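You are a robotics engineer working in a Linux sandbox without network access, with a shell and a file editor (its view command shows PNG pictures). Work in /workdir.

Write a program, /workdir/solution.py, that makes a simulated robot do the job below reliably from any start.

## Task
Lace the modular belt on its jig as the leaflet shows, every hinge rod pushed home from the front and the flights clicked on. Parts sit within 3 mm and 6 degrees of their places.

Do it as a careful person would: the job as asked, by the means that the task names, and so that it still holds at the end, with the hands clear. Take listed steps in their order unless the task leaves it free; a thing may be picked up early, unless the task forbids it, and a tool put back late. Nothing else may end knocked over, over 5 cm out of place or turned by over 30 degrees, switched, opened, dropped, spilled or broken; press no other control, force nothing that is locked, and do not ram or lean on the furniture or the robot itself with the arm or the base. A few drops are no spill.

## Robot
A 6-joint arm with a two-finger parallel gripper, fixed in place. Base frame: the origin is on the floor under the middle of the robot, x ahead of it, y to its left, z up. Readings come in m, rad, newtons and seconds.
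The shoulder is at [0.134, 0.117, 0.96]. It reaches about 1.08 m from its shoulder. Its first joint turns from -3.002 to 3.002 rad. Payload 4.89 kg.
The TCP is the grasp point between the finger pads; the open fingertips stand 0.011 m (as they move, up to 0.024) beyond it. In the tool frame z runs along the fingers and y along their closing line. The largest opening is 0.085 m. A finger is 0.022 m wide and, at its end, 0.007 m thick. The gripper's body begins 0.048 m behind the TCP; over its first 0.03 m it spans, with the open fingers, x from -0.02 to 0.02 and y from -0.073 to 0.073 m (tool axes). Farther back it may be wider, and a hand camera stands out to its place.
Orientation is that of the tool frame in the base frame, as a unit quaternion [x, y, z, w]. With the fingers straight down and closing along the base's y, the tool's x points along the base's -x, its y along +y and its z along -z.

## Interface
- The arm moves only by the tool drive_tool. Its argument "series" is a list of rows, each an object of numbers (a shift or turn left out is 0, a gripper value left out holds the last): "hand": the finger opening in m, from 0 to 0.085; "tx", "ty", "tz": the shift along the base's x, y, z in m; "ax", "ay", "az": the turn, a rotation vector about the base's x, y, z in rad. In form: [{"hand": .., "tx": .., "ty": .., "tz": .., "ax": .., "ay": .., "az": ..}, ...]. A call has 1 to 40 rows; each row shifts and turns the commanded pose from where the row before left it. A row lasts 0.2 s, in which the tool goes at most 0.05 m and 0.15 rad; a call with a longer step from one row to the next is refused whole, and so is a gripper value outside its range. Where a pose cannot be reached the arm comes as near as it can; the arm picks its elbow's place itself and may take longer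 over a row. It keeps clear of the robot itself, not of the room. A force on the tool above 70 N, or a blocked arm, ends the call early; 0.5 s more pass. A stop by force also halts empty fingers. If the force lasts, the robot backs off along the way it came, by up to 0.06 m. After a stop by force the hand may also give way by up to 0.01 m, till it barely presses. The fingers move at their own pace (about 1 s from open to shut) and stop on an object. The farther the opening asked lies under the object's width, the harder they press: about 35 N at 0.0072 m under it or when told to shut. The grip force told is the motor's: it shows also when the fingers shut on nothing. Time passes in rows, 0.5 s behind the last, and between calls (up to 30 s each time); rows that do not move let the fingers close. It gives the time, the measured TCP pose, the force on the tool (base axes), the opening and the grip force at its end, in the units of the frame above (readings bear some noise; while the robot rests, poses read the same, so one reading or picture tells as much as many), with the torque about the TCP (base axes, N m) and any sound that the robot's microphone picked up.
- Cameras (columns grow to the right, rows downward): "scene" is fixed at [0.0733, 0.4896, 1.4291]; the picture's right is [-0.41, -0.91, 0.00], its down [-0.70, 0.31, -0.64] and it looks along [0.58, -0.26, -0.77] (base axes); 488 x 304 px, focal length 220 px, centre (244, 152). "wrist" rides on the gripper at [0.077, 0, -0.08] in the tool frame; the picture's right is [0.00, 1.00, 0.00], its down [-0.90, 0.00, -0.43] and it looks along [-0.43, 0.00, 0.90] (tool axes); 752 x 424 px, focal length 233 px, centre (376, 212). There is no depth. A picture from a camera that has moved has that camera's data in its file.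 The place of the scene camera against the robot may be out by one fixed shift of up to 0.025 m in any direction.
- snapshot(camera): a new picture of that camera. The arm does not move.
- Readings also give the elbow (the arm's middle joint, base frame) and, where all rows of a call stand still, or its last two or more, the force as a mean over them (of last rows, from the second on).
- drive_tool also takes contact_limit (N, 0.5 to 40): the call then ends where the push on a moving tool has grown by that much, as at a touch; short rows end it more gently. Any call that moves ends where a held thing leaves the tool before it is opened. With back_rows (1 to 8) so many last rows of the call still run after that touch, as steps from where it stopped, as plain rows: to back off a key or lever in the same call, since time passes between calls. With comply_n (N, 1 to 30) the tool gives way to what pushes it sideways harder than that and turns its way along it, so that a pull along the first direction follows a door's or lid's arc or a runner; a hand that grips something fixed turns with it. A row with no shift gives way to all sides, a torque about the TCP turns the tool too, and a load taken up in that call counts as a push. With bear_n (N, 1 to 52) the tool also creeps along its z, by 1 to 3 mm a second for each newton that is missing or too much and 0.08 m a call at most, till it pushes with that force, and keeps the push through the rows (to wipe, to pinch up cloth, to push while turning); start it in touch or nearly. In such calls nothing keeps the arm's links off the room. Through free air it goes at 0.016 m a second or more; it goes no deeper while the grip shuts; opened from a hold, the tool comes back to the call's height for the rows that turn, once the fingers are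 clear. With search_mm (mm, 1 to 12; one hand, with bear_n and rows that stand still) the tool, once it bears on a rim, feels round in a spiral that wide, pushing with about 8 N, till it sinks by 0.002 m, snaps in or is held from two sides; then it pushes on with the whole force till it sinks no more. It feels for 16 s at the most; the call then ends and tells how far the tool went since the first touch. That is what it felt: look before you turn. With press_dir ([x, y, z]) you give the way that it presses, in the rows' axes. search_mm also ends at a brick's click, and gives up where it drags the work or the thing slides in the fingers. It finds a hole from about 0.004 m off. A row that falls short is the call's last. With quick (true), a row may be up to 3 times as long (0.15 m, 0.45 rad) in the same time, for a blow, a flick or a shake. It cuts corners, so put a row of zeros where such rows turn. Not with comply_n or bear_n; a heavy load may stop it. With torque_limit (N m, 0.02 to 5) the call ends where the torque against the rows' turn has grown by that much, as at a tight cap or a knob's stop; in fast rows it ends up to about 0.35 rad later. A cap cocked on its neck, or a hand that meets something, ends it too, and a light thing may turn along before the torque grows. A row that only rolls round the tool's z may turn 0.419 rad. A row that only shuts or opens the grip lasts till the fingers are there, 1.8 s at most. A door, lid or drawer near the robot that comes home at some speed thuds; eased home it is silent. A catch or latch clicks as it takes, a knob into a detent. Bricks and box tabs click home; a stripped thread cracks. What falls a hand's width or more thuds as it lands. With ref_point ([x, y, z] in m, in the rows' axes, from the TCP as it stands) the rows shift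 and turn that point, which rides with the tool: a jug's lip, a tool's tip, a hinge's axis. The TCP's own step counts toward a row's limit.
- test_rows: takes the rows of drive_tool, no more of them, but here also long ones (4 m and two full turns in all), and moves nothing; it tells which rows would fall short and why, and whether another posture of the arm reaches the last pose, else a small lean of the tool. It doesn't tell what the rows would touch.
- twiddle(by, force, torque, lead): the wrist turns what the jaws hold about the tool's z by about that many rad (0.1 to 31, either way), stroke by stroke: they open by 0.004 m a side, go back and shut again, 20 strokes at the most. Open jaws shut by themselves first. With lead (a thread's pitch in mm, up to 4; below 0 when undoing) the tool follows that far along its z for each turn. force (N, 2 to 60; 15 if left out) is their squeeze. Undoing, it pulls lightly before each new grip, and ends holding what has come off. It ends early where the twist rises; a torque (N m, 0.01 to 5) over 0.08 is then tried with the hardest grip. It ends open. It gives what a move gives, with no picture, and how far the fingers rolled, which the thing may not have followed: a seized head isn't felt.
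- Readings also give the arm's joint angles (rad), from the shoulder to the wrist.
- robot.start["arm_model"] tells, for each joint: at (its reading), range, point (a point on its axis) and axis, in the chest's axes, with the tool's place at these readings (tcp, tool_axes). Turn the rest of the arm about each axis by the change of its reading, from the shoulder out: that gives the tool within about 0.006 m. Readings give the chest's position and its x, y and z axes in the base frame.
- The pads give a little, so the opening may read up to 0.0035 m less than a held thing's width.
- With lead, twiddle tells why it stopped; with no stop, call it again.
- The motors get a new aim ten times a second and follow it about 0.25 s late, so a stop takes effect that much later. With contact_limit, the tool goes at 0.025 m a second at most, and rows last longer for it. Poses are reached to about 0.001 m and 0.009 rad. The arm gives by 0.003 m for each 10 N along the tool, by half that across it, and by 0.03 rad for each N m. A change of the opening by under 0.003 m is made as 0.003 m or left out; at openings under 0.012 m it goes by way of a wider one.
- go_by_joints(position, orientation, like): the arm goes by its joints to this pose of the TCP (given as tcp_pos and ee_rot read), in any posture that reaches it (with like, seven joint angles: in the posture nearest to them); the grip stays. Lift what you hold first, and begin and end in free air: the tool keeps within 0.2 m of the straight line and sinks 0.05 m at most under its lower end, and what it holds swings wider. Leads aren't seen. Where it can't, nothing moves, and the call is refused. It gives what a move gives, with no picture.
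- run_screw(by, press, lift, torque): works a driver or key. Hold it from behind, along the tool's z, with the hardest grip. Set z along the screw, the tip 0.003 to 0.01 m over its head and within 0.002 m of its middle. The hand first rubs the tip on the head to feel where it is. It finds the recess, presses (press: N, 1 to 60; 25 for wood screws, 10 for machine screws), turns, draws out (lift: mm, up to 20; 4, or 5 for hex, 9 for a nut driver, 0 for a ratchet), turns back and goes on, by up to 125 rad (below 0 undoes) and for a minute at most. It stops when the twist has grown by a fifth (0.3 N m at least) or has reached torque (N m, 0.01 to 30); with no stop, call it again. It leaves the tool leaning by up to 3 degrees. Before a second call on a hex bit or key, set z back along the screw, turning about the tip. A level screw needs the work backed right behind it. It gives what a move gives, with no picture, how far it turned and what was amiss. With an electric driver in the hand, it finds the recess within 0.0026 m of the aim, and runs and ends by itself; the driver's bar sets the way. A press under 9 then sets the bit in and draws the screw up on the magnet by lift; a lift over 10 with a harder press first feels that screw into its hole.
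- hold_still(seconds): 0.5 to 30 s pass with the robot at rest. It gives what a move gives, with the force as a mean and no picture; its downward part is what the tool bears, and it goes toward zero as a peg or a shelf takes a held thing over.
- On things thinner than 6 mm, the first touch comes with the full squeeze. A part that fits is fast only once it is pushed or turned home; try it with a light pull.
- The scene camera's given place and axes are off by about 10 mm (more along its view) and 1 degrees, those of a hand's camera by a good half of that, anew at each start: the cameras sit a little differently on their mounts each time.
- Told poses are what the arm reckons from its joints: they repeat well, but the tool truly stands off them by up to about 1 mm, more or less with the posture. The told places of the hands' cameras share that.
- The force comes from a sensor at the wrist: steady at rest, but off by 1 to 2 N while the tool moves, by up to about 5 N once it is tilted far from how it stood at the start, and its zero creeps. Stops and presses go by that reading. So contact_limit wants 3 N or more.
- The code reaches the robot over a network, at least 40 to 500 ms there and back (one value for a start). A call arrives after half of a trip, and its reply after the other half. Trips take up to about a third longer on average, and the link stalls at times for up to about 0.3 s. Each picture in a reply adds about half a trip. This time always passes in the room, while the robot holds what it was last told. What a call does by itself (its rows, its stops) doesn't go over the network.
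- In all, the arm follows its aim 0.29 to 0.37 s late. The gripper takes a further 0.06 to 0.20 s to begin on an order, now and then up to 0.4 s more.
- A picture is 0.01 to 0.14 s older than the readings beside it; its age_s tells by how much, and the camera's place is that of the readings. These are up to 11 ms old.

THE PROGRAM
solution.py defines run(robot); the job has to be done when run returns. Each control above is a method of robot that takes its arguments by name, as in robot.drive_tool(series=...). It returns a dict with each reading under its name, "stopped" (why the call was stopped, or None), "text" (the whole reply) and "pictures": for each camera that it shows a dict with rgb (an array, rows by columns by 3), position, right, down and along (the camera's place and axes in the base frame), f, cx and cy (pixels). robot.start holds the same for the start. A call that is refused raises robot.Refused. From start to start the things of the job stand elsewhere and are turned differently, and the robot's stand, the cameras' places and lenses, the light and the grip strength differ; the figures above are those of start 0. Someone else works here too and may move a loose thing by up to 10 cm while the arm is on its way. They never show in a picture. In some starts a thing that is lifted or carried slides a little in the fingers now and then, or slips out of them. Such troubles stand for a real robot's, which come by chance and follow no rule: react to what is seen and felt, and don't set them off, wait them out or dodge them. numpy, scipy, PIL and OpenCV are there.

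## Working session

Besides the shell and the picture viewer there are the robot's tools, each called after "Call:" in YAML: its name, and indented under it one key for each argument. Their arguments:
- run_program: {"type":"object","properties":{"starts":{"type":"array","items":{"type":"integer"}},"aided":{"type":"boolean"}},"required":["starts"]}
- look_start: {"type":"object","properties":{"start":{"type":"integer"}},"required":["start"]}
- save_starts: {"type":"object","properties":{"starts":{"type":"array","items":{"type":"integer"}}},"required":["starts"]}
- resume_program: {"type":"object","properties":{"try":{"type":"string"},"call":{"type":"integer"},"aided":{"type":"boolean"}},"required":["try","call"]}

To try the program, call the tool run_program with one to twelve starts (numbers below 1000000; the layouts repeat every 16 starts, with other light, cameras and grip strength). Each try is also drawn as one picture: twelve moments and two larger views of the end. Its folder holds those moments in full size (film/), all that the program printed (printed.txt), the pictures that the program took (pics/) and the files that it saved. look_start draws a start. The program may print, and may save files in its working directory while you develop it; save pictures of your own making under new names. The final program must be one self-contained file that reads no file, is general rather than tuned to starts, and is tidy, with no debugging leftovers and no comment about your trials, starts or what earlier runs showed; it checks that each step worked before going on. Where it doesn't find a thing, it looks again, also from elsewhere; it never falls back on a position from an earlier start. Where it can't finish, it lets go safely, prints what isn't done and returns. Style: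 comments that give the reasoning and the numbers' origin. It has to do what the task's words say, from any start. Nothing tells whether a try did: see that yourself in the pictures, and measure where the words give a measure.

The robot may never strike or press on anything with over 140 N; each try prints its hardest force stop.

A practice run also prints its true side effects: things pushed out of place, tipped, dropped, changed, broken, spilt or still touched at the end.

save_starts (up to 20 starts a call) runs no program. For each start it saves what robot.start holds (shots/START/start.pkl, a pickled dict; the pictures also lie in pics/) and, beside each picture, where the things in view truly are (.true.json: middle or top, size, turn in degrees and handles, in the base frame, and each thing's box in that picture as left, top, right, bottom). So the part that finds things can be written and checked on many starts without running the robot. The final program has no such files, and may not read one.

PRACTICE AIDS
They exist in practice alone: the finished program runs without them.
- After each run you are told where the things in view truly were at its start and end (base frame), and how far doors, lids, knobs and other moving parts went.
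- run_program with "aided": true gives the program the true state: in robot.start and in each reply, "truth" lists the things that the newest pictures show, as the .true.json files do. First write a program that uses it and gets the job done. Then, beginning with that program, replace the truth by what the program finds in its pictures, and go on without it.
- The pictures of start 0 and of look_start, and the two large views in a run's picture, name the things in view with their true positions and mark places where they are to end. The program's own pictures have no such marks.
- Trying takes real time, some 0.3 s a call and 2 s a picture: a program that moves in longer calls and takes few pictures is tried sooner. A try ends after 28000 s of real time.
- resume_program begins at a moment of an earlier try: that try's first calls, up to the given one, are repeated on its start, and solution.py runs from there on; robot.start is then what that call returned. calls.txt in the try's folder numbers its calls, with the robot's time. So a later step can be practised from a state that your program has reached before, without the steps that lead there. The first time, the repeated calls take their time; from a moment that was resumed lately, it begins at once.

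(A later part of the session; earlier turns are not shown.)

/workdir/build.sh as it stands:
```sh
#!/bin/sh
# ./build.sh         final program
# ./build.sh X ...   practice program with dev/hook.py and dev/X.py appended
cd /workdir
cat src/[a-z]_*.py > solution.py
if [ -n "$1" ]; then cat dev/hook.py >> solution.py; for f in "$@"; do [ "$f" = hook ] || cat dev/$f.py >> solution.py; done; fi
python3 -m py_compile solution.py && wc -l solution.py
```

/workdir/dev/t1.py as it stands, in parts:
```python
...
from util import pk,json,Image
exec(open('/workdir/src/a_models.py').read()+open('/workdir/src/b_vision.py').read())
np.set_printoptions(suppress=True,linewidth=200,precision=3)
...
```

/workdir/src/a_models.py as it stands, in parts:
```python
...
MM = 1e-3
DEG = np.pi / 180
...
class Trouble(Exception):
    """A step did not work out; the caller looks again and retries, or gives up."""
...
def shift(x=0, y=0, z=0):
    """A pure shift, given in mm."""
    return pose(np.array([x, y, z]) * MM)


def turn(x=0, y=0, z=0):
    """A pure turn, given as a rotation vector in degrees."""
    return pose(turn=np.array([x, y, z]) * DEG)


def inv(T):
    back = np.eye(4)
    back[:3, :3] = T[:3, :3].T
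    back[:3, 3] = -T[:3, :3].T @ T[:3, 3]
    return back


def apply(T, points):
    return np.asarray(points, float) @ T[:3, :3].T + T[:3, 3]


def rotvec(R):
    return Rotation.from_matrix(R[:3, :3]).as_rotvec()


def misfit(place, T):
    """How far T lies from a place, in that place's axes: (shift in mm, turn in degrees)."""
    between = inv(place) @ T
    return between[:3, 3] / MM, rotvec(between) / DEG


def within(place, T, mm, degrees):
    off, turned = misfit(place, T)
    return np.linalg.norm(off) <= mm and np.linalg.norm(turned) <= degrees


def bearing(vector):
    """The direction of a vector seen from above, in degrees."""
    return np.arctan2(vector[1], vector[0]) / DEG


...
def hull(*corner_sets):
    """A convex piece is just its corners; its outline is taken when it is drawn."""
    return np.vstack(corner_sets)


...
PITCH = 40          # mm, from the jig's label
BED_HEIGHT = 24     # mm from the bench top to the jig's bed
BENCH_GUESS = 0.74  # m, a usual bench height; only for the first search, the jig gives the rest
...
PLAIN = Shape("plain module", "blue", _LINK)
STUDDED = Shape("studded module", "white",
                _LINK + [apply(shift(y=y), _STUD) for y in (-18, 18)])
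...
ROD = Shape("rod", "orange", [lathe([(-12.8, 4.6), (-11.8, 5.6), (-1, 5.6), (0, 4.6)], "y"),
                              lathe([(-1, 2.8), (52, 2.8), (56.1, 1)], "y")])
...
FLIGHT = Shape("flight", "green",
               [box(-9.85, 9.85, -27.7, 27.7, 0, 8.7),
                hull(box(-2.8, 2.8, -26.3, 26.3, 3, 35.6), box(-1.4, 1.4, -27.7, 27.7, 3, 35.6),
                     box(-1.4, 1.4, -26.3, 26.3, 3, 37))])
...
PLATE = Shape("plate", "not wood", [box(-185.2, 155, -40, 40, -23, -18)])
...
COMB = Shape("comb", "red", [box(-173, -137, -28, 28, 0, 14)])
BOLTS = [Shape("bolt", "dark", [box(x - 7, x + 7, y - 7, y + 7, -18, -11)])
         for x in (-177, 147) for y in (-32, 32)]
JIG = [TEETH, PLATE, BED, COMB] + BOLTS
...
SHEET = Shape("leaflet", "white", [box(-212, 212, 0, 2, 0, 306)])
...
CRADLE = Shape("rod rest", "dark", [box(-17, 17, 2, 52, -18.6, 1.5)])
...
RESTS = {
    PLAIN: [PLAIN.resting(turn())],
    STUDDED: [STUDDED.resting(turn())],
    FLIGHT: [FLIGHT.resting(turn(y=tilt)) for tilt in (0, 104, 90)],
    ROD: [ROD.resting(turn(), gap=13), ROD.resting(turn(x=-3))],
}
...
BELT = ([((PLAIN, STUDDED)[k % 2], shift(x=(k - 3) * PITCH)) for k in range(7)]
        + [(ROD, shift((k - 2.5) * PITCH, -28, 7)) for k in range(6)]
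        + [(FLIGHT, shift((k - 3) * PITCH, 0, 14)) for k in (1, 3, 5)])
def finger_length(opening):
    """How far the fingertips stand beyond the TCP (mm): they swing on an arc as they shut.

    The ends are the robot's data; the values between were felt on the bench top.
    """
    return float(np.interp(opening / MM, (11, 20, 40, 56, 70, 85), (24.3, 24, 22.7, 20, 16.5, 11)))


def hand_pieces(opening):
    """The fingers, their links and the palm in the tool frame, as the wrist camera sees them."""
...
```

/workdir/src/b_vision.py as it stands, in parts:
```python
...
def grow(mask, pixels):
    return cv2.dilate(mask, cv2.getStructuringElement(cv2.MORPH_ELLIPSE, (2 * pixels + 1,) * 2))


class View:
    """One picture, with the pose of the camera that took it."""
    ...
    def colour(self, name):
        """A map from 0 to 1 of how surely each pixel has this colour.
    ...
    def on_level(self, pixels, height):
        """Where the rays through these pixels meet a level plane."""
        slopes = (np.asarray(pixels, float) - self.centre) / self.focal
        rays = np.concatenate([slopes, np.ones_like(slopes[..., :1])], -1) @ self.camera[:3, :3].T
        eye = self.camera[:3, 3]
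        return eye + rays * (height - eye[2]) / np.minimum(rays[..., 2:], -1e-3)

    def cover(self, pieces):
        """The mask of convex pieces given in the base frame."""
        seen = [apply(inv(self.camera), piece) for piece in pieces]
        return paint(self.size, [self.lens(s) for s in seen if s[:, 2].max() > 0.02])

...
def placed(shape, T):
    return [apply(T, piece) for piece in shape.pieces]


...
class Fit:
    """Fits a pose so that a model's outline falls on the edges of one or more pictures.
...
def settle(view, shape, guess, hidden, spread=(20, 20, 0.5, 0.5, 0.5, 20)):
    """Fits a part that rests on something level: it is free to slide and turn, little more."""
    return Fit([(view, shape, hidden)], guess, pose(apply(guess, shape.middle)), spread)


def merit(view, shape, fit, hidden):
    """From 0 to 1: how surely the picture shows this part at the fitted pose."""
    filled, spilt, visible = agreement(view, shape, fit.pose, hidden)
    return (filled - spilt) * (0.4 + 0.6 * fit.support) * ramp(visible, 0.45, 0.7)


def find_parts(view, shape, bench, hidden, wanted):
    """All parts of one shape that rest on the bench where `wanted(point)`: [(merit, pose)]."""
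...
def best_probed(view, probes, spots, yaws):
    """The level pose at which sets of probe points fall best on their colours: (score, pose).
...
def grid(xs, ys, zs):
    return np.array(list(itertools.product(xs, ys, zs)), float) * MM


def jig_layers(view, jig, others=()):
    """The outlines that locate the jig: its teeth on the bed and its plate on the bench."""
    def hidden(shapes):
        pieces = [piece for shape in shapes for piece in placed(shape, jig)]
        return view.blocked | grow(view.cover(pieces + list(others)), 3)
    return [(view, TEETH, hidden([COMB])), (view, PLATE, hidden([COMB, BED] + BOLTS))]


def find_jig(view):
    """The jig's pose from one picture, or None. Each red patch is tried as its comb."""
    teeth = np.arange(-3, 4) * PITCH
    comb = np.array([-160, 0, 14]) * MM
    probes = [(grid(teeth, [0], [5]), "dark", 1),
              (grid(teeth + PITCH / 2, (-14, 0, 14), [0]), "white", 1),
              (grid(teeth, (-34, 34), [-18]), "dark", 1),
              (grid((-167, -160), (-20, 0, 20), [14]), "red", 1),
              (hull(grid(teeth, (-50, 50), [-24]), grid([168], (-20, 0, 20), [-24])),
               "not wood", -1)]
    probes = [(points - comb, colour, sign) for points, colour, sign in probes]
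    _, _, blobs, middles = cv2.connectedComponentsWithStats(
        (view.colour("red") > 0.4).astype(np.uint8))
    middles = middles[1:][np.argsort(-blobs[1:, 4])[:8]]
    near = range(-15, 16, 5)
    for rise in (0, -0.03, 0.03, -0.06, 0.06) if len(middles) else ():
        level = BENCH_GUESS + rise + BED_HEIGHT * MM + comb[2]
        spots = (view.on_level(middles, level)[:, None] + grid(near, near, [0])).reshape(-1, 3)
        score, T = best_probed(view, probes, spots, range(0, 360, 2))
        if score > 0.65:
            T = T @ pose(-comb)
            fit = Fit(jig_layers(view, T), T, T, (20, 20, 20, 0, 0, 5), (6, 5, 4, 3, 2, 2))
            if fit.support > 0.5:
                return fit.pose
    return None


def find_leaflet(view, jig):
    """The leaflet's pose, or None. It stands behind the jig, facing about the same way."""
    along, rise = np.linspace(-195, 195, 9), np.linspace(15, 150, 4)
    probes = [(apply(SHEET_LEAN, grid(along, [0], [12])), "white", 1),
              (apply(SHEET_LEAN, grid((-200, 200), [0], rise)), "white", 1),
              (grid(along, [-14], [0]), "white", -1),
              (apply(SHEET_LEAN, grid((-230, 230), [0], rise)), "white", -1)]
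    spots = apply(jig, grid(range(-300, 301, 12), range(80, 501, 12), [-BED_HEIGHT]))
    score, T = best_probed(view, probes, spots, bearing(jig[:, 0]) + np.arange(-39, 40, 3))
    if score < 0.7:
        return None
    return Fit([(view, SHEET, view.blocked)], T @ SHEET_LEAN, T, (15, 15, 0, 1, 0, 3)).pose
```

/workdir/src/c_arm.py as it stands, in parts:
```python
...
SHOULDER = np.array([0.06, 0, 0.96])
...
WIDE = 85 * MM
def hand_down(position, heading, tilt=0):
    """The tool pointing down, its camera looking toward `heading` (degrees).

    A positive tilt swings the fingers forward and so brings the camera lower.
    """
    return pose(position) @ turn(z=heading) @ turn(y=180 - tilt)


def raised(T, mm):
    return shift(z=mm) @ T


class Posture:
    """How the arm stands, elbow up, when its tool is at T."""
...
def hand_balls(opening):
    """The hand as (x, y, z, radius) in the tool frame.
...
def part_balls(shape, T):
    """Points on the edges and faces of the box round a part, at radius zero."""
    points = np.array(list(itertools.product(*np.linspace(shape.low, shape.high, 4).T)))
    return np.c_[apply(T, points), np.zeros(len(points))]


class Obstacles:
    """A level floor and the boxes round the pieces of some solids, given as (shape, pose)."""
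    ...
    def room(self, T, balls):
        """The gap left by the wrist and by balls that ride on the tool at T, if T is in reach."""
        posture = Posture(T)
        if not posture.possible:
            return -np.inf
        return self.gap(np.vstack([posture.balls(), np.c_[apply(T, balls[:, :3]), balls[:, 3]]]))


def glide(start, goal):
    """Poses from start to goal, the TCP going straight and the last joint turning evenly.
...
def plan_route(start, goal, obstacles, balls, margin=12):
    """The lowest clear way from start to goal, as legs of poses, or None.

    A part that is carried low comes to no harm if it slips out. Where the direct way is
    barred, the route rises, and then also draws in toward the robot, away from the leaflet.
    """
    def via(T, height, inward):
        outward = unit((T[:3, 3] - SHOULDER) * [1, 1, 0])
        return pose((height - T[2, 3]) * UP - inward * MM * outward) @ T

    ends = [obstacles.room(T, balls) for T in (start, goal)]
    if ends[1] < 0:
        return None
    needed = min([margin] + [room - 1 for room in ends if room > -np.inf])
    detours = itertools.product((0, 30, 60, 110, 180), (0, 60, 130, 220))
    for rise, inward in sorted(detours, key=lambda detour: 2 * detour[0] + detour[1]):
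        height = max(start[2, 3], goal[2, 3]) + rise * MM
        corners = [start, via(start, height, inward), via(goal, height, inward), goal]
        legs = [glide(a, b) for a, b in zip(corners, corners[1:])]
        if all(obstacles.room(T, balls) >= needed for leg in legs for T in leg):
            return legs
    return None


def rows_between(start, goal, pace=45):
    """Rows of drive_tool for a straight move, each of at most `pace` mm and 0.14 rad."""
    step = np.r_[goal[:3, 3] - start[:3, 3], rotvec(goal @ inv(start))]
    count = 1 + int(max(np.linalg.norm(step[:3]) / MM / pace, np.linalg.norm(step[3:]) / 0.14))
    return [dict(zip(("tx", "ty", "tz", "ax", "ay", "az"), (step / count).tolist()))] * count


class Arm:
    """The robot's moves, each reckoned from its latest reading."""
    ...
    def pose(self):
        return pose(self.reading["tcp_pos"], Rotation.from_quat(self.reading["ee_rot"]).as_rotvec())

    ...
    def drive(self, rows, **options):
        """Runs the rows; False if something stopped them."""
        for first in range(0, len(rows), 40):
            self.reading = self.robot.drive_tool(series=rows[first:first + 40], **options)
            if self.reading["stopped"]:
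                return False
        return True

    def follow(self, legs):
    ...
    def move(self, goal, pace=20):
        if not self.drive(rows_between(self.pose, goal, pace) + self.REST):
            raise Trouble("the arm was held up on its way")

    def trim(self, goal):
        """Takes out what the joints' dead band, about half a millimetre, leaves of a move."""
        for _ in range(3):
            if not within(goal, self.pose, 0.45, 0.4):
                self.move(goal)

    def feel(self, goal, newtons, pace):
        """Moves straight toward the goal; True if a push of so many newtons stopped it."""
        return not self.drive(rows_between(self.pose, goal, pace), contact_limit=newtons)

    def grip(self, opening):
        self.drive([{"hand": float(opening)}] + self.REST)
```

```bash
cd /workdir && python3 - <<'E'
import re
p='src/c_arm.py'; s=open(p).read()
old=s[s.index("    ends = [obstacles.room(T, balls) for T in (start, goal)]"):s.index("def rows_between")]
new='''    leaving, arriving = (obstacles.room(T, balls) for T in (start, goal))
    if arriving < 0:
        return None
    needs = min(margin, leaving - 1), margin, min(margin, arriving - 1)
    detours = itertools.product((0, 15, 40, 70, 120, 190), (0, 60, 130, 220))
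    for rise, inward in sorted(detours, key=lambda detour: 2 * detour[0] + detour[1]):
        height = max(start[2, 3], goal[2, 3]) + rise * MM
        corners = [start, via(start, height, inward), via(goal, height, inward), goal]
        legs = [glide(a, b) for a, b in zip(corners, corners[1:])]
        if all(obstacles.room(T, balls) >= need for leg, need in zip(legs, needs) for T in leg):
            return legs
    return None


'''
open(p,'w').write(s.replace(old,new))
p='src/b_vision.py'; s=open(p).read()
old=s[s.index("def find_jig(view):"):s.index("def find_leaflet")]
new='''def spot_jig(view, combs, yaws):
    """The jig's pose, or None, given some places for the top of its comb and some yaws."""
    teeth = np.arange(-3, 4) * PITCH
    probes = [(grid(teeth, (-3, 0, 3), [5]), "spot", 1),
              (grid(teeth + PITCH / 2, (-14, 0, 14), [0]), "white", 1),
              (grid(teeth, (-34, 34), [-18]), "dark", 1),
              (grid((-167, -160), (-20, 0, 20), [14]), "red", 1),
              (hull(grid(teeth, (-50, 50), [-24]), grid([168], (-20, 0, 20), [-24])),
               "not wood", -1)]
    probes = [(points - COMB_TOP, colour, sign) for points, colour, sign in probes]
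    score, T = best_probed(view, probes, combs, yaws)
    if score < 0.62:
        return None
    T = T @ pose(-COMB_TOP)
    fit = Fit(jig_layers(view, T), T, T, (20, 20, 20, 0, 0, 5), (6, 5, 4, 3, 2, 2))
    return fit.pose if fit.support > 0.5 else None


def find_jig(view):
    """The jig's pose from one picture, or None. Each red patch is tried as its comb."""
    _, _, blobs, middles = cv2.connectedComponentsWithStats(
        (view.colour("red") > 0.4).astype(np.uint8))
    middles = middles[1:][np.argsort(-blobs[1:, 4])[:8]]
    near = range(-15, 16, 5)
    for rise in (0, -0.03, 0.03, -0.06, 0.06) if len(middles) else ():
        level = BENCH_GUESS + rise + BED_HEIGHT * MM + COMB_TOP[2]
        combs = (view.on_level(middles, level)[:, None] + grid(near, near, [0])).reshape(-1, 3)
        jig = spot_jig(view, combs, range(0, 360, 2))
        if jig is not None:
            return jig
    return None


'''
open(p,'w').write(s.replace(old,new))
p='src/a_models.py'; s=open(p).read()
s=s.replace('''BOLTS = [''','''COMB_TOP = np.array([-160, 0, 14]) * MM
BOLTS = [''')
open(p,'w').write(s)
E
cat > src/d_cell.py <<'E'
# --------------------------------------------------------------------- knowing the bench

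HEADROOM = 33  # mm; with a route's margin the hand passes over a standing flight it hasn't seen


class Part:
    def __init__(self, shape, T, quality=1.0):
        self.shape, self.pose, self.quality = shape, T, quality

    @property
    def middle(self):
        return apply(self.pose, self.shape.middle)


class Cell:
    """The arm, its camera, and what they have found out about the bench."""

    def __init__(self, robot):
        self.robot, self.arm = robot, Arm(robot)
        self.mount = np.eye(4)  # the wrist camera's true pose, from its told one
        self.jig = self.leaflet = None
        self.loose = []    # parts that lie about
        self.cradles = []  # poses of the rod rest's stretches
        self.belt = set()  # the entries of BELT that are in place
        self.held = None   # the part in the fingers, with its pose in the tool frame

    @property
    def level(self):
        """The height of the bench top."""
        return BENCH_GUESS if self.jig is None else self.jig[2, 3] - BED_HEIGHT * MM

    def place(self, index):
        return self.jig @ BELT[index][1]

    def fixtures(self):
        """The jig, the belt so far and the leaflet, as (shape, pose)."""
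        solids = [] if self.jig is None else [(shape, self.jig) for shape in JIG]
        solids += [] if self.leaflet is None else [(SHEET, self.leaflet)]
        return solids + [(BELT[index][0], self.place(index)) for index in self.belt]

    def obstacles(self, without=None, headroom=0):
        solids = self.fixtures() + [(CRADLE, T) for T in self.cradles]
        solids += [(part.shape, part.pose) for part in self.loose if part is not without]
        return Obstacles(self.level + headroom * MM, solids)

    def route(self, goal):
        balls = hand_balls(self.arm.width)
        if self.held:
            balls = np.vstack([balls, part_balls(self.held.shape, self.held.pose)])
        return plan_route(self.arm.pose, goal, self.obstacles(headroom=HEADROOM), balls)

    def travel(self, goal):
        legs = self.route(goal)
        if legs is None:
            raise Trouble("there is no clear way for the arm")
        self.arm.follow(legs)

    def look(self, slack=3):
        """A new wrist picture, with the hand masked out and `slack` pixels round it."""
        view = View(self.robot.snapshot(camera="wrist")["pictures"]["wrist"], self.mount)
        hand = [apply(self.arm.pose, piece) for piece in hand_pieces(self.arm.width)]
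        view.blocked = grow(view.cover(hand), slack)
        return view

    def views(self, stations, slack=3):
        """Yields a picture from each of these tool poses that the arm can get to."""
        for station in stations:
            legs = self.route(station)
            if legs:
                self.arm.follow(legs)
                yield self.look(slack)

    def station(self, x, y, z, heading=90, tilt=0):
        """A tool pose in the jig's frame (mm and degrees); heading 90 looks to the back."""
        return self.jig @ hand_down(np.array([x, y, z]) * MM, heading, tilt)

    def survey(self):
        """Finds the jig and the leaflet, and calibrates the camera's mount."""
        self.arm.grip(WIDE)
        # Uncalibrated, the camera may see its own fingers 14 pixels from where they belong.
        self.jig = first_found(find_jig(view) for view in self.views(self.overviews(), 14))
        if self.jig is None:
            raise Trouble("the jig is nowhere to be seen")
        self.locate_leaflet(14)
        self.calibrate()
        self.locate_leaflet()

    def overviews(self):
        """Poses from which to seek the jig: first toward the bench's wood, then all round.

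        They keep to the robot's side of the bench, above the height of the leaflet.
        """
        scene = View(self.robot.start["pictures"]["scene"])
        wood = scene.on_level(np.argwhere(scene.pine)[:, ::-1], BENCH_GUESS) - SHOULDER
        wood = wood[np.hypot(*wood[:, :2].T) < 1.1]
        ahead = bearing(np.median(wood, 0)) if len(wood) else 0
        for tilt, aside in itertools.product((25, 10), (0, 25, -25, 60, -60, 100, -100)):
            spot = apply(turn(z=ahead + aside), [0.45, 0, 0.1]) + SHOULDER
            yield hand_down(spot, ahead + aside, tilt)

    def locate_leaflet(self, slack=3):
        """The leaflet is the one tall thing within the arm's reach."""
        stations = [self.station(x, -90, 220, tilt=35) for x in (0, -120, 120)]
        seen = first_found(find_leaflet(view, self.jig) for view in self.views(stations, slack))
        if seen is None and self.leaflet is None:
            raise Trouble("the leaflet is nowhere to be seen")
        self.leaflet = self.leaflet if seen is None else seen

    def calibrate(self):
        """Fits the jig's pose and the camera's mount to close pictures from several sides.

        Turning the hand shows the mount's sideways errors, tilting it the one along the tool.
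        """
        stations = [self.station(*station) for station in (
            (0, 0, 130, 90), (0, -10, 80, 90, 25), (-40, 0, 80, 180), (-20, 0, 80, 180, -25),
            (0, 20, 80, 90, -25), (20, 0, 80, 0, -25), (40, 0, 80, 0))]
        near = range(-21, 22, 3)
        combs = apply(self.jig, COMB_TOP) + grid(near, near, range(-15, 16, 5))
        yaws = bearing(self.jig[:, 0]) + np.arange(-3, 4)
        sights = [(view, spot_jig(view, combs, yaws)) for view in self.views(stations, 14)]
        sights = [(view, jig) for view, jig in sights if jig is not None]
        if len(sights) < 4:
            raise Trouble("the jig was seen from too few sides to calibrate the camera")
        # First the mount's shift alone: each sight of the jig is off by it, turned as the
        # camera was. That brings all outlines near enough their edges for one joint fit.
        slopes = np.vstack([np.c_[np.eye(3), -view.camera[:3, :3]] for view, _ in sights])
        offsets = np.concatenate([jig[:3, 3] - self.jig[:3, 3] for _, jig in sights])
        moved = np.linalg.lstsq(np.vstack([slopes, 0.1 * np.eye(6)]), np.r_[offsets, np.zeros(6)],
                                rcond=None)[0]
        guess = pose(self.jig[:3, 3] + moved[:3]) @ turn(z=bearing(sights[0][1][:, 0]))
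        for view, _ in sights:
            view.camera = view.camera @ pose(moved[3:])
        fit = Fit([layer for view, _ in sights for layer in jig_layers(view, guess)], guess, guess,
                  (10, 10, 10, 0.1, 0.1, 2), (6, 5, 4, 3, 2, 2, 1.5), (8, 8, 8, 1, 1, 1))
        if fit.support < 0.5:
            raise Trouble("the pictures of the jig do not agree")
        self.jig, self.mount = fit.pose, self.mount @ pose(moved[3:]) @ fit.mount

    def hidden(self, view):
        """The pixels in which no loose part can be told: the hand's and the fixtures'."""
        pieces = [piece for shape, T in self.fixtures() if shape is not PLATE
                  for piece in placed(shape, T)]
        return view.blocked | grow(view.cover(pieces), 2)

    def missing(self, shape):
        """How many parts of this shape the belt still lacks."""
        return sum(BELT[index][0] is shape for index in range(len(BELT)) if index not in self.belt)

    def note_parts(self, view, shapes):
        """Adds the parts in this picture to the loose ones; the clearer sight of each counts."""
        def wanted(spot):
            # Farther off than 50 degrees from straight down, the next station sees it better.
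            off = spot - view.camera[:3, 3]
            return np.hypot(*off[:2]) < -1.2 * off[2] and np.linalg.norm(spot - SHOULDER) < 1.15

        hidden = self.hidden(view)
        for shape in shapes:
            for quality, T in find_parts(view, shape, self.level, hidden, wanted):
                part = Part(shape, T, quality)
                twins = [other for other in self.loose if other.shape is shape
                         and np.linalg.norm(other.middle - part.middle) < 22 * MM]
                if all(other.quality < quality for other in twins):
                    self.loose = [other for other in self.loose if other not in twins] + [part]

    def take_stock(self):
        """Looks the bench over, outward from the jig, until all missing parts have been seen."""
        def best(shape):
            parts = [part for part in self.loose if part.shape is shape]
            return sorted(parts, key=lambda part: -part.quality)[:self.missing(shape)]

        self.arm.grip(WIDE)
        self.loose = []
        shapes = [shape for shape in RESTS if self.missing(shape)]
        stations = [self.station(*station) for station in (
            (260, -10, 130), (240, 130, 150, 90, 15), (0, 110, 150, 90, 15), (-30, -20, 150),
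            (-280, -20, 150), (-260, 120, 150, 90, 25), (-450, 0, 150, 130, 15),
            (450, 0, 150, 50, 15), (0, -150, 150), (130, 40, 110), (-140, 40, 110))]
        for view in self.views(stations):
            self.note_parts(view, shapes)
            if all(sum(part.quality > 0.6 for part in best(shape)) == self.missing(shape)
                   for shape in shapes):
                break
        self.loose = [part for shape in shapes for part in best(shape)]
        self.cradles += [part.pose for part in self.loose if part.shape is ROD
                         and part.middle[2] > self.level + 12 * MM]

    def inspect(self, part):
        """Measures a loose part afresh from where the hand is; it may have been moved."""
        view = self.look()
        hidden = self.hidden(view)
        fit = settle(view, part.shape, part.pose, hidden)
        sights = [(merit(view, part.shape, fit, hidden), fit.pose)]
        sights += find_parts(view, part.shape, self.level, hidden,
                             lambda spot: np.hypot(*(spot - part.middle)[:2]) < 20 * MM)
        part.quality, part.pose = max(sights, key=lambda sight: sight[0])
        if part.quality < 0.6:
            raise Trouble(f"a {part.shape.name} is no longer where it was")


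def first_found(results):
    return next((result for result in results if result is not None), None)


E
cat > src/e_job.py <<'E'
# ------------------------------------------------------------------------------- the job

HOVER = 43  # mm over a grasp: the part is in full view, and once lifted it clears the rest


class Grasp:
    """A way to take a part: the tool's pose, the opening on the way down, the width held."""

    def __init__(self, tool, opening, width, cost):
        self.tool, self.opening, self.width, self.cost = tool, opening, width, cost


def side_grasp(part, level, heading, tilt, lift, width):
    """The pose in which the pads close on the middle of a part's lowest 14 mm.

    The fingertips' lowest edge stays `lift` mm over the bench.
    """
    attitude = hand_down((0, 0, 0), heading, tilt)
    pad = apply(attitude, grid(range(-11, 12), [0], finger_length(width) - np.arange(30)))
    lowest = pad[:, 2].min()
    x, y, _ = apply(part.pose, [0, 0, 7 * MM]) - pad[pad[:, 2] < lowest + (14 - lift) * MM].mean(0)
    return pose([x, y, level + lift * MM - lowest]) @ attitude


def grasps(part, level):
    """Ways to take a part."""
    across = bearing(part.pose[:, 1])
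    if part.shape is ROD:
        # By the head, with the pads' front edge 1.5 mm short of its face, so that the head
        # meets the belt first. The camera looks along the rod.
        x, y, z = apply(part.pose, [0, -12.5 * MM, 0])
        tips = max(z - 6 * MM, level + 2 * MM)
        tool = hand_down((x, y, tips + finger_length(11 * MM) * MM), across)
        return [Grasp(tool, 22 * MM, 11.2 * MM, 0)]
    found = []
    for side, lift, opening in itertools.product((-90, 90), (3, 8), (72, 64)):
        tool = side_grasp(part, level, across + side, 0, lift, 56 * MM)
        cost = (lift - 3) + (72 - opening) / 4 + abs(Posture(tool).roll) / 10
        found.append(Grasp(tool, opening * MM, 56 * MM, cost))
    return found


class Job(Cell):

    def choose_grasp(self, part):
        obstacles = self.obstacles(without=part)
        for grasp in sorted(grasps(part, self.level), key=lambda grasp: grasp.cost):
            if all(obstacles.room(raised(grasp.tool, rise), hand_balls(opening)) > 1.4
                   for rise in (0, HOVER / 2, HOVER) for opening in (grasp.opening, grasp.width)):
                return grasp
        raise Trouble(f"a {part.shape.name} lies where the fingers cannot get at it")

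    def pick(self, part):
        grasp = self.choose_grasp(part)
        for _ in range(2):
            hover = raised(grasp.tool, HOVER)
            self.travel(hover)
            self.inspect(part)
            grasp = self.choose_grasp(part)
            if within(hover, raised(grasp.tool, HOVER), 10, 10):
                break
        else:
            self.travel(raised(grasp.tool, HOVER))
        self.arm.grip(grasp.opening)
        self.arm.move(raised(grasp.tool, HOVER))
        if self.arm.feel(grasp.tool, 5, 4):
            raise Trouble(f"the fingers met something on their way to a {part.shape.name}")
        self.arm.trim(grasp.tool)
        self.arm.grip(0)
        if abs(self.arm.width - grasp.width) > 3.5 * MM:
            raise Trouble(f"the fingers did not close on the {part.shape.name} as they should")
        self.loose.remove(part)
        self.held = Part(part.shape, inv(self.arm.pose) @ part.pose)
        # The pads centre the part and square it up.
        off, turned = misfit(self.held.pose, inv(grasp.tool) @ part.pose)
        self.held.pose = inv(grasp.tool) @ part.pose
        self.arm.move(raised(grasp.tool, HOVER))
        self.measure_held()

    def measure_held(self):
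        view, tool, shape = self.look(), self.arm.pose, self.held.shape
        fit = Fit([(view, shape, view.blocked)], tool @ self.held.pose, tool @ shift(z=17),
                  (2, 0.3, 2, 0.3, 3, 0.5))
        self.held.quality = merit(view, shape, fit, view.blocked)
        if self.held.quality > 0.6:
            self.held.pose = inv(tool) @ fit.pose

    def let_go(self, opening):
        self.arm.grip(opening)
        self.held = None
        self.arm.move(raised(self.arm.pose, HOVER))

    def lay_module(self, index):
        goal = self.place(index) @ inv(self.held.pose)
        self.travel(raised(goal, 32))
        self.measure_held()
        goal = self.place(index) @ inv(self.held.pose)
        self.arm.move(raised(goal, 17))
        self.arm.trim(raised(goal, 17))
        self.arm.feel(raised(goal, -3), 6, 1)
        if misfit(goal, self.arm.pose)[0][2] < -2:
            self.arm.drive(Arm.REST, bear_n=10, search_mm=3)
        self.let_go(70 * MM)

    def push_rod(self, index):
        goal = self.place(index) @ inv(self.held.pose)
        inward = self.jig[:3, 1]
        ready = pose(-60 * MM * inward) @ goal
        self.travel(raised(ready, 25))
        self.measure_held()
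        goal = self.place(index) @ inv(self.held.pose)
        ready = pose(-60 * MM * inward) @ goal
        self.arm.feel(ready, 5, 4)
        self.arm.trim(ready)
        self.look()
        self.arm.feel(pose(3 * MM * inward) @ goal, 20, 2)
        self.look()
        self.let_go(24 * MM)

    def click_flight(self, index):
        place = min((self.place(index), self.place(index) @ turn(z=180)),
                    key=lambda T: abs(Posture(T @ inv(self.held.pose)).roll))
        self.travel(raised(place @ inv(self.held.pose), 25))
        self.measure_held()
        goal = place @ inv(self.held.pose)
        self.arm.move(raised(goal, 8))
        self.arm.trim(raised(goal, 8))
        self.arm.feel(raised(goal, -10), 30, 1)
        self.let_go(70 * MM)

    def fit_part(self, index):
        shape = BELT[index][0]
        parts = [part for part in self.loose if part.shape is shape]
        self.pick(min(parts, key=lambda part: np.linalg.norm(part.middle - self.jig[:3, 3])))
        {ROD: self.push_rod, FLIGHT: self.click_flight}.get(shape, self.lay_module)(index)
        self.belt.add(index)
        self.look()


def run(robot):
    job = Job(robot)
    job.survey()
    job.take_stock()
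    for index in range(len(BELT)):
        job.fit_part(index)
E
cat > dev/hook.py <<'E'


# ======================================================= practice only: logging and state
import pickle, time, traceback, json as _json
np.set_printoptions(suppress=True, linewidth=200, precision=2)
NAMES = {'plain belt module': PLAIN, 'studded belt module': STUDDED, 'hinge rod': ROD, 'belt flight': FLIGHT}
SHAPES = {s.name: s for s in RESTS}
LOG = dict(calls=0, pics=0, truth=None, job=None, depth=0)

def say(*a):
    print(f"[{LOG['calls']}]" + '  ' * LOG['depth'], *a, flush=True)

def jrel(T):
    job = LOG['job']
    if job is None or job.jig is None:
        return f"{T[:3, 3] * 1e3}"
    L = inv(job.jig) @ T
    return f"{(L[:3, 3] * 1e3).round(1)}"

class Spy:
    def __init__(self, robot):
        self.r, self.start = robot, robot.start
    def snapshot(self, camera):
        r = self.r.snapshot(camera=camera); LOG['calls'] += 1; LOG['pics'] += 1
        if 'truth' in r: LOG['truth'] = r['truth']
        job = LOG['job']
        if job is not None:
            pickle.dump(dict(state=state_of(job), tool=job.arm.pose, width=job.arm.width, truth=r.get('truth'),
                             pic={k: v for k, v in r['pictures'][camera].items() if k != 'rgb'}, n=LOG['pics']), open(f"s{LOG['calls']:03d}.pkl", 'wb'))
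        say('snap', LOG['pics'])
        return r
    def drive_tool(self, series, **kw):
        r = self.r.drive_tool(series=series, **kw); LOG['calls'] += 1
        extra = [l for l in r['text'].split('\n') if l.split(':')[0] not in ('t', 'tcp_pos', 'ee_rot', 'force', 'ft_torque', 'grip_width', 'grasp_force', 'joint angles', 'elbow', 'chest position', 'chest axes', 'truth')]
        T = pose(r['tcp_pos']); job = LOG['job']
        F = np.array(r['force']) if job is None or job.jig is None else np.array(r['force']) @ job.jig[:3, :3]
        say(f"drive{len(series)} {kw or ''} t={r['t']} p={jrel(T)} F={F.round(1)} w={r['grip_width'] * 1e3:.1f}/{r['grasp_force']}", ' | '.join(extra)[:400], {k: v for k, v in r.items() if k not in self.start and k not in ('truth',)} or '')
        return r
    def __getattr__(self, k):
        return getattr(self.r, k)

def state_of(job):
    d = {k: v for k, v in job.__dict__.items() if k not in ('robot', 'arm', 'loose', 'held')}
    d['loose'] = [(p.shape.name, p.pose, p.quality) for p in job.loose]
    d['held'] = job.held and (job.held.shape.name, job.held.pose, job.held.quality)
    return d

def restore(job, d):
    job.__dict__.update(d)
    job.loose = [Part(SHAPES[n], T, q) for n, T, q in d['loose']]
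    job.held = d['held'] and Part(SHAPES[d['held'][0]], *d['held'][1:])

def versus(part):
    th = LOG['truth']
    if th is None: return ''
    th = th['things'] if isinstance(th, dict) else th
    o = min([t for t in th if NAMES.get(t['name']) is part.shape], key=lambda t: np.linalg.norm(t['centre'] - part.middle), default=None)
    return '' if o is None else f"err {(part.middle - o['centre']) * 1e3} yaw {(bearing(part.pose[:, 1]) - 90 - o['yaw'] + 180) % 360 - 180:.1f} tilt {o.get('tilt')}"

def tell(part):
    return f"{part.shape.name} q={part.quality:.2f} at {jrel(pose(part.middle))} yaw {bearing(part.pose[:, 1]) - 90:.1f} tilt {np.arccos(np.clip(part.pose[2, 2], -1, 1)) / DEG:.0f}"

def trace(cls, name, after=None):
    if not hasattr(cls, name): return
    f = getattr(cls, name)
    def g(self, *a, **k):
        say('>', name, *[tell(x) if isinstance(x, Part) else x for x in a if isinstance(x, (int, float, str, Part))]); LOG['depth'] += 1
        before = self.held.pose.copy() if getattr(self, 'held', None) else None
        t0 = time.process_time()
        try:
            out = f(self, *a, **k)
            if after: after(self, out, before, *a)
            return out
        except Trouble as e:
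            say('!! Trouble in', name, ':', e); raise
        finally:
            LOG['depth'] -= 1
    setattr(cls, name, g)

def _held(s, o, before, *a):
    if s.held:
        d = s.held.pose @ inv(before); c = apply(before, s.held.shape.middle)
        P = Part(s.held.shape, s.arm.pose @ s.held.pose)
        say(f"held q={s.held.quality:.2f} moved {(apply(d, c) - c) * 1e3} rot {rotvec(d) / DEG}", versus(P))
trace(Job, 'calibrate', lambda s, o, b: say('jig', s.jig[:3, 3] * 1e3, bearing(s.jig[:, 0]), 'mount', s.mount[:3, 3] * 1e3, rotvec(s.mount) / DEG))
trace(Job, 'locate_leaflet', lambda s, o, b, *a: say('leaflet', jrel(s.leaflet), bearing(s.leaflet[:, 0])))
trace(Job, 'take_stock', lambda s, o, b, *a: [say(tell(p)) for p in s.loose])
trace(Job, 'inspect', lambda s, o, b, p, *a: say(tell(p), versus(p)))
trace(Job, 'measure_held', _held)
for _n in ('survey', 'pick', 'lay_module', 'push_rod', 'click_flight', 'fit_part', 'let_go', 'restage', 'put_down', 'check', 'check_belt', 'recover', 'finish'):
    trace(Job, _n)
_init = Job.__init__
def _new_init(self, robot):
    _init(self, robot); LOG['job'] = self
Job.__init__ = _new_init
_run = run
def run(robot):
    t0 = time.process_time()
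    try:
        _run(Spy(robot))
    except Exception:
        traceback.print_exc(); print(traceback.format_exc())
    print('cpu', time.process_time() - t0, 'calls', LOG['calls'], 'pics', LOG['pics'])
E
cat > dev/x1.py <<'E'
def _run(robot):
    job = Job(robot)
    job.survey()
    job.take_stock()
    for index in (0,1,2,3,7,8,13):
        job.fit_part(index)
E
./build.sh x1 && python3 dev/t1.py | cut -c1-70
```

```text
1245 solution.py
0 None 0.9s 1.7s p0.53/5/-0 s0.91/4/0 f0.84/5/-0 f0.79/5/180
1 (array([0.363, 0.506, 0.775]), np.float64(-44.8)) 0.5s 1.0s p0.72/6/
2 (array([0.511, 0.569, 0.763]), np.float64(-45.4)) 0.5s 1.2s p0.67/10
3 None 3.9s 2.4s p0.85/6/0 f0.84/9/1 f0.75/3/-180 f0.76/2/-180 r0.54/3
4 (array([0.468, 0.397, 0.769]), np.float64(-45.0)) 0.8s 1.5s p0.79/6/
5 (array([0.51 , 0.514, 0.771]), np.float64(-44.5)) 0.7s 2.5s p0.87/7/
6 (array([0.429, 0.512, 0.763]), np.float64(-45.6)) 0.7s 1.8s p0.76/10
7 (array([0.469, 0.619, 0.764]), np.float64(-44.2)) 0.5s 2.1s p0.56/8/
8 (array([0.431, 0.587, 0.78 ]), np.float64(-45.0)) 0.7s 2.4s p0.81/29
9 (array([0.29 , 0.502, 0.772]), np.float64(-44.1)) 0.4s 1.2s p0.78/13
10 (array([0.44 , 0.577, 0.755]), np.float64(-45.1)) 0.5s 1.9s p0.49/1
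11 None 1.8s 1.6s p0.78/2/-0 f0.78/2/-180 f0.70/2/179 f0.78/2/179
12 (array([0.435, 0.51 , 0.77 ]), np.float64(-44.5)) 0.7s 1.9s p0.87/1
13 (array([0.473, 0.467, 0.762]), np.float64(-45.4)) 0.7s 2.6s p0.84/6
14 (array([0.436, 0.44 , 0.765]), np.float64(-44.8)) 0.7s 2.3s p0.81/3
15 (array([0.535, 0.416, 0.766]), np.float64(-44.6)) 0.6s 2.2s p0.83/4
```

Call:
run_program:
  starts: [0]
  aided: true

```text
start 0: the program ran to its end; ended at 399 s after 174 calls; force stops 0; side effects: lacing flight is still touched; picture: runs/007_start0/film.png
truly, at the start (base frame, m): plain belt module middle [0.371, 0.47, 0.747], turned 27.0 degrees; studded belt module middle [0.486, 0.637, 0.75], turned -89.0 degrees; plain belt module middle [0.339, 0.652, 0.747], turned -61.0 degrees; studded belt module middle [0.263, 0.589, 0.75], turned -43.0 degrees; plain belt module middle [0.425, 0.845, 0.747], turned -68.0 degrees; studded belt module middle [0.415, 0.377, 0.75], turned -97.0 degrees; plain belt module middle [0.604, 0.446, 0.747], turned 97.0 degrees; hinge rod middle [0.571, 0.229, 0.759], turned -56.0 degrees; hinge rod middle [0.59, 0.2, 0.759], turned -56.0 degrees; hinge rod middle [0.609, 0.172, 0.759], turned -56.0 degrees; hinge rod middle [0.628, 0.144, 0.759], turned -56.0 degrees; hinge rod middle [0.647, 0.116, 0.759], turned -56.0 degrees; hinge rod middle [0.666, 0.088, 0.759], turned -56.0 degrees; belt flight middle [0.715, 0.428, 0.747], turned -152.0 degrees; belt flight middle [0.754, 0.282, 0.758], turned -70.0 degrees; belt flight middle [0.784, 0.144, 0.758], turned -61.0 degrees
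truly, at the end (base frame, m): plain belt module middle [0.481, 0.467, 0.771], turned -45.0 degrees; studded belt module middle [0.509, 0.438, 0.774], turned -46.0 degrees; plain belt module middle [0.339, 0.652, 0.747], turned -61.0 degrees; studded belt module middle [0.263, 0.589, 0.75], turned -43.0 degrees; plain belt module middle [0.425, 0.845, 0.747], turned -68.0 degrees; studded belt module middle [0.452, 0.495, 0.774], turned -45.0 degrees; plain belt module middle [0.424, 0.523, 0.771], turned -44.0 degrees; belt flight middle [0.716, 0.427, 0.79], turned -152.0 degrees; belt flight middle [0.754, 0.282, 0.758], turned -70.0 degrees; belt flight middle [0.784, 0.144, 0.758], turned -61.0 degrees; leaflet middle [0.753, 0.675, 0.873], turned -35.0 degrees; rod rest middle [0.624, 0.161, 0.75], turned -56.0 degrees
bout the tool's z of: [3.142, -2.967] {'mean force': [0.85, 0.22, 0.17], "joints allow a turn about the tool's z of": [3.142, -2.967]}
[173]     drive5  t=398.2 p=[156.7 148.9  41.6] F=[ 0.2  0.8 -1. ] w=55.9/34.8 mean force: [0.49, 0.04, -0.8] | joints allow a turn about the tool's z of: [3.142, -2.967] {'mean force': [0.49, 0.04, -0.8], "joints allow a turn about the tool's z of": [3.142, -2.967]}
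[173]     > measure_held
[174]       snap 53
[174]       held q=0.96 moved [-0.94 -0.04  1.36] rot [-0.14 -0.98  0.19] err [0.95 0.33 0.77] yaw 0.2 tilt 103
[174]   > click_flight 13
[174]     !! Trouble in click_flight : there is no clear way for the arm
[174]   !! Trouble in fit_part : there is no clear way for the arm
Traceback (most recent call last):
  File "solution.py", line 1236, in run
    _run(Spy(robot))
    ~~~~^^^^^^^^^^^^
  File "solution.py", line 1245, in _run
    job.fit_part(index)
    ~~~~~~~~~~~~^^^^^^^
  File "solution.py", line 1207, in g
    out = f(self, *a, **k)
  File "solution.py", line 1126, in fit_part
    {ROD: self.push_rod, FLIGHT: self.click_flight}.get(shape, self.lay_module)(index)
    ~~~~~~~~~~~~~~~~~~~~~~~~~~~~~~~~~~~~~~~~~~~~~~~~~~~~~~~~~~~~~~~~~~~~~~~~~~~^^^^^^^
  File "solution.py", line 1207, in g
    out = f(self, *a, **k)
  File "solution.py", line 1114, in click_flight
    self.travel(raised(place @ inv(self.held.pose), 25))
    ~~~~~~~~~~~^^^^^^^^^^^^^^^^^^^^^^^^^^^^^^^^^^^^^^^^^
  File "solution.py", line 843, in travel
    raise Trouble("there is no clear way for the arm")
<run_path>.Trouble: there is no clear way for the arm
Traceback (most recent call last):
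  File "solution.py", line 1236, in run
    _run(Spy(robot))
    ~~~~^^^^^^^^^^^^
  File "solution.py", line 1245, in _run
    job.fit_part(index)
    ~~~~~~~~~~~~^^^^^^^
  File "solution.py", line 1207, in g
    out = f(self, *a, **k)
  File "solution.py", line 1126, in fit_part
    {ROD: self.push_rod, FLIGHT: self.click_flight}.get(shape, self.lay_module)(index)
    ~~~~~~~~~~~~~~~~~~~~~~~~~~~~~~~~~~~~~~~~~~~~~~~~~~~~~~~~~~~~~~~~~~~~~~~~~~~^^^^^^^
  File "solution.py", line 1207, in g
    out = f(self, *a, **k)
  File "solution.py", line 1114, in click_flight
    self.travel(raised(place @ inv(self.held.pose), 25))
    ~~~~~~~~~~~^^^^^^^^^^^^^^^^^^^^^^^^^^^^^^^^^^^^^^^^^
  File "solution.py", line 843, in travel
    raise Trouble("there is no clear way for the arm")
<run_path>.Trouble: there is no clear way for the arm

cpu 19.548569439 calls 174 pics 53
```

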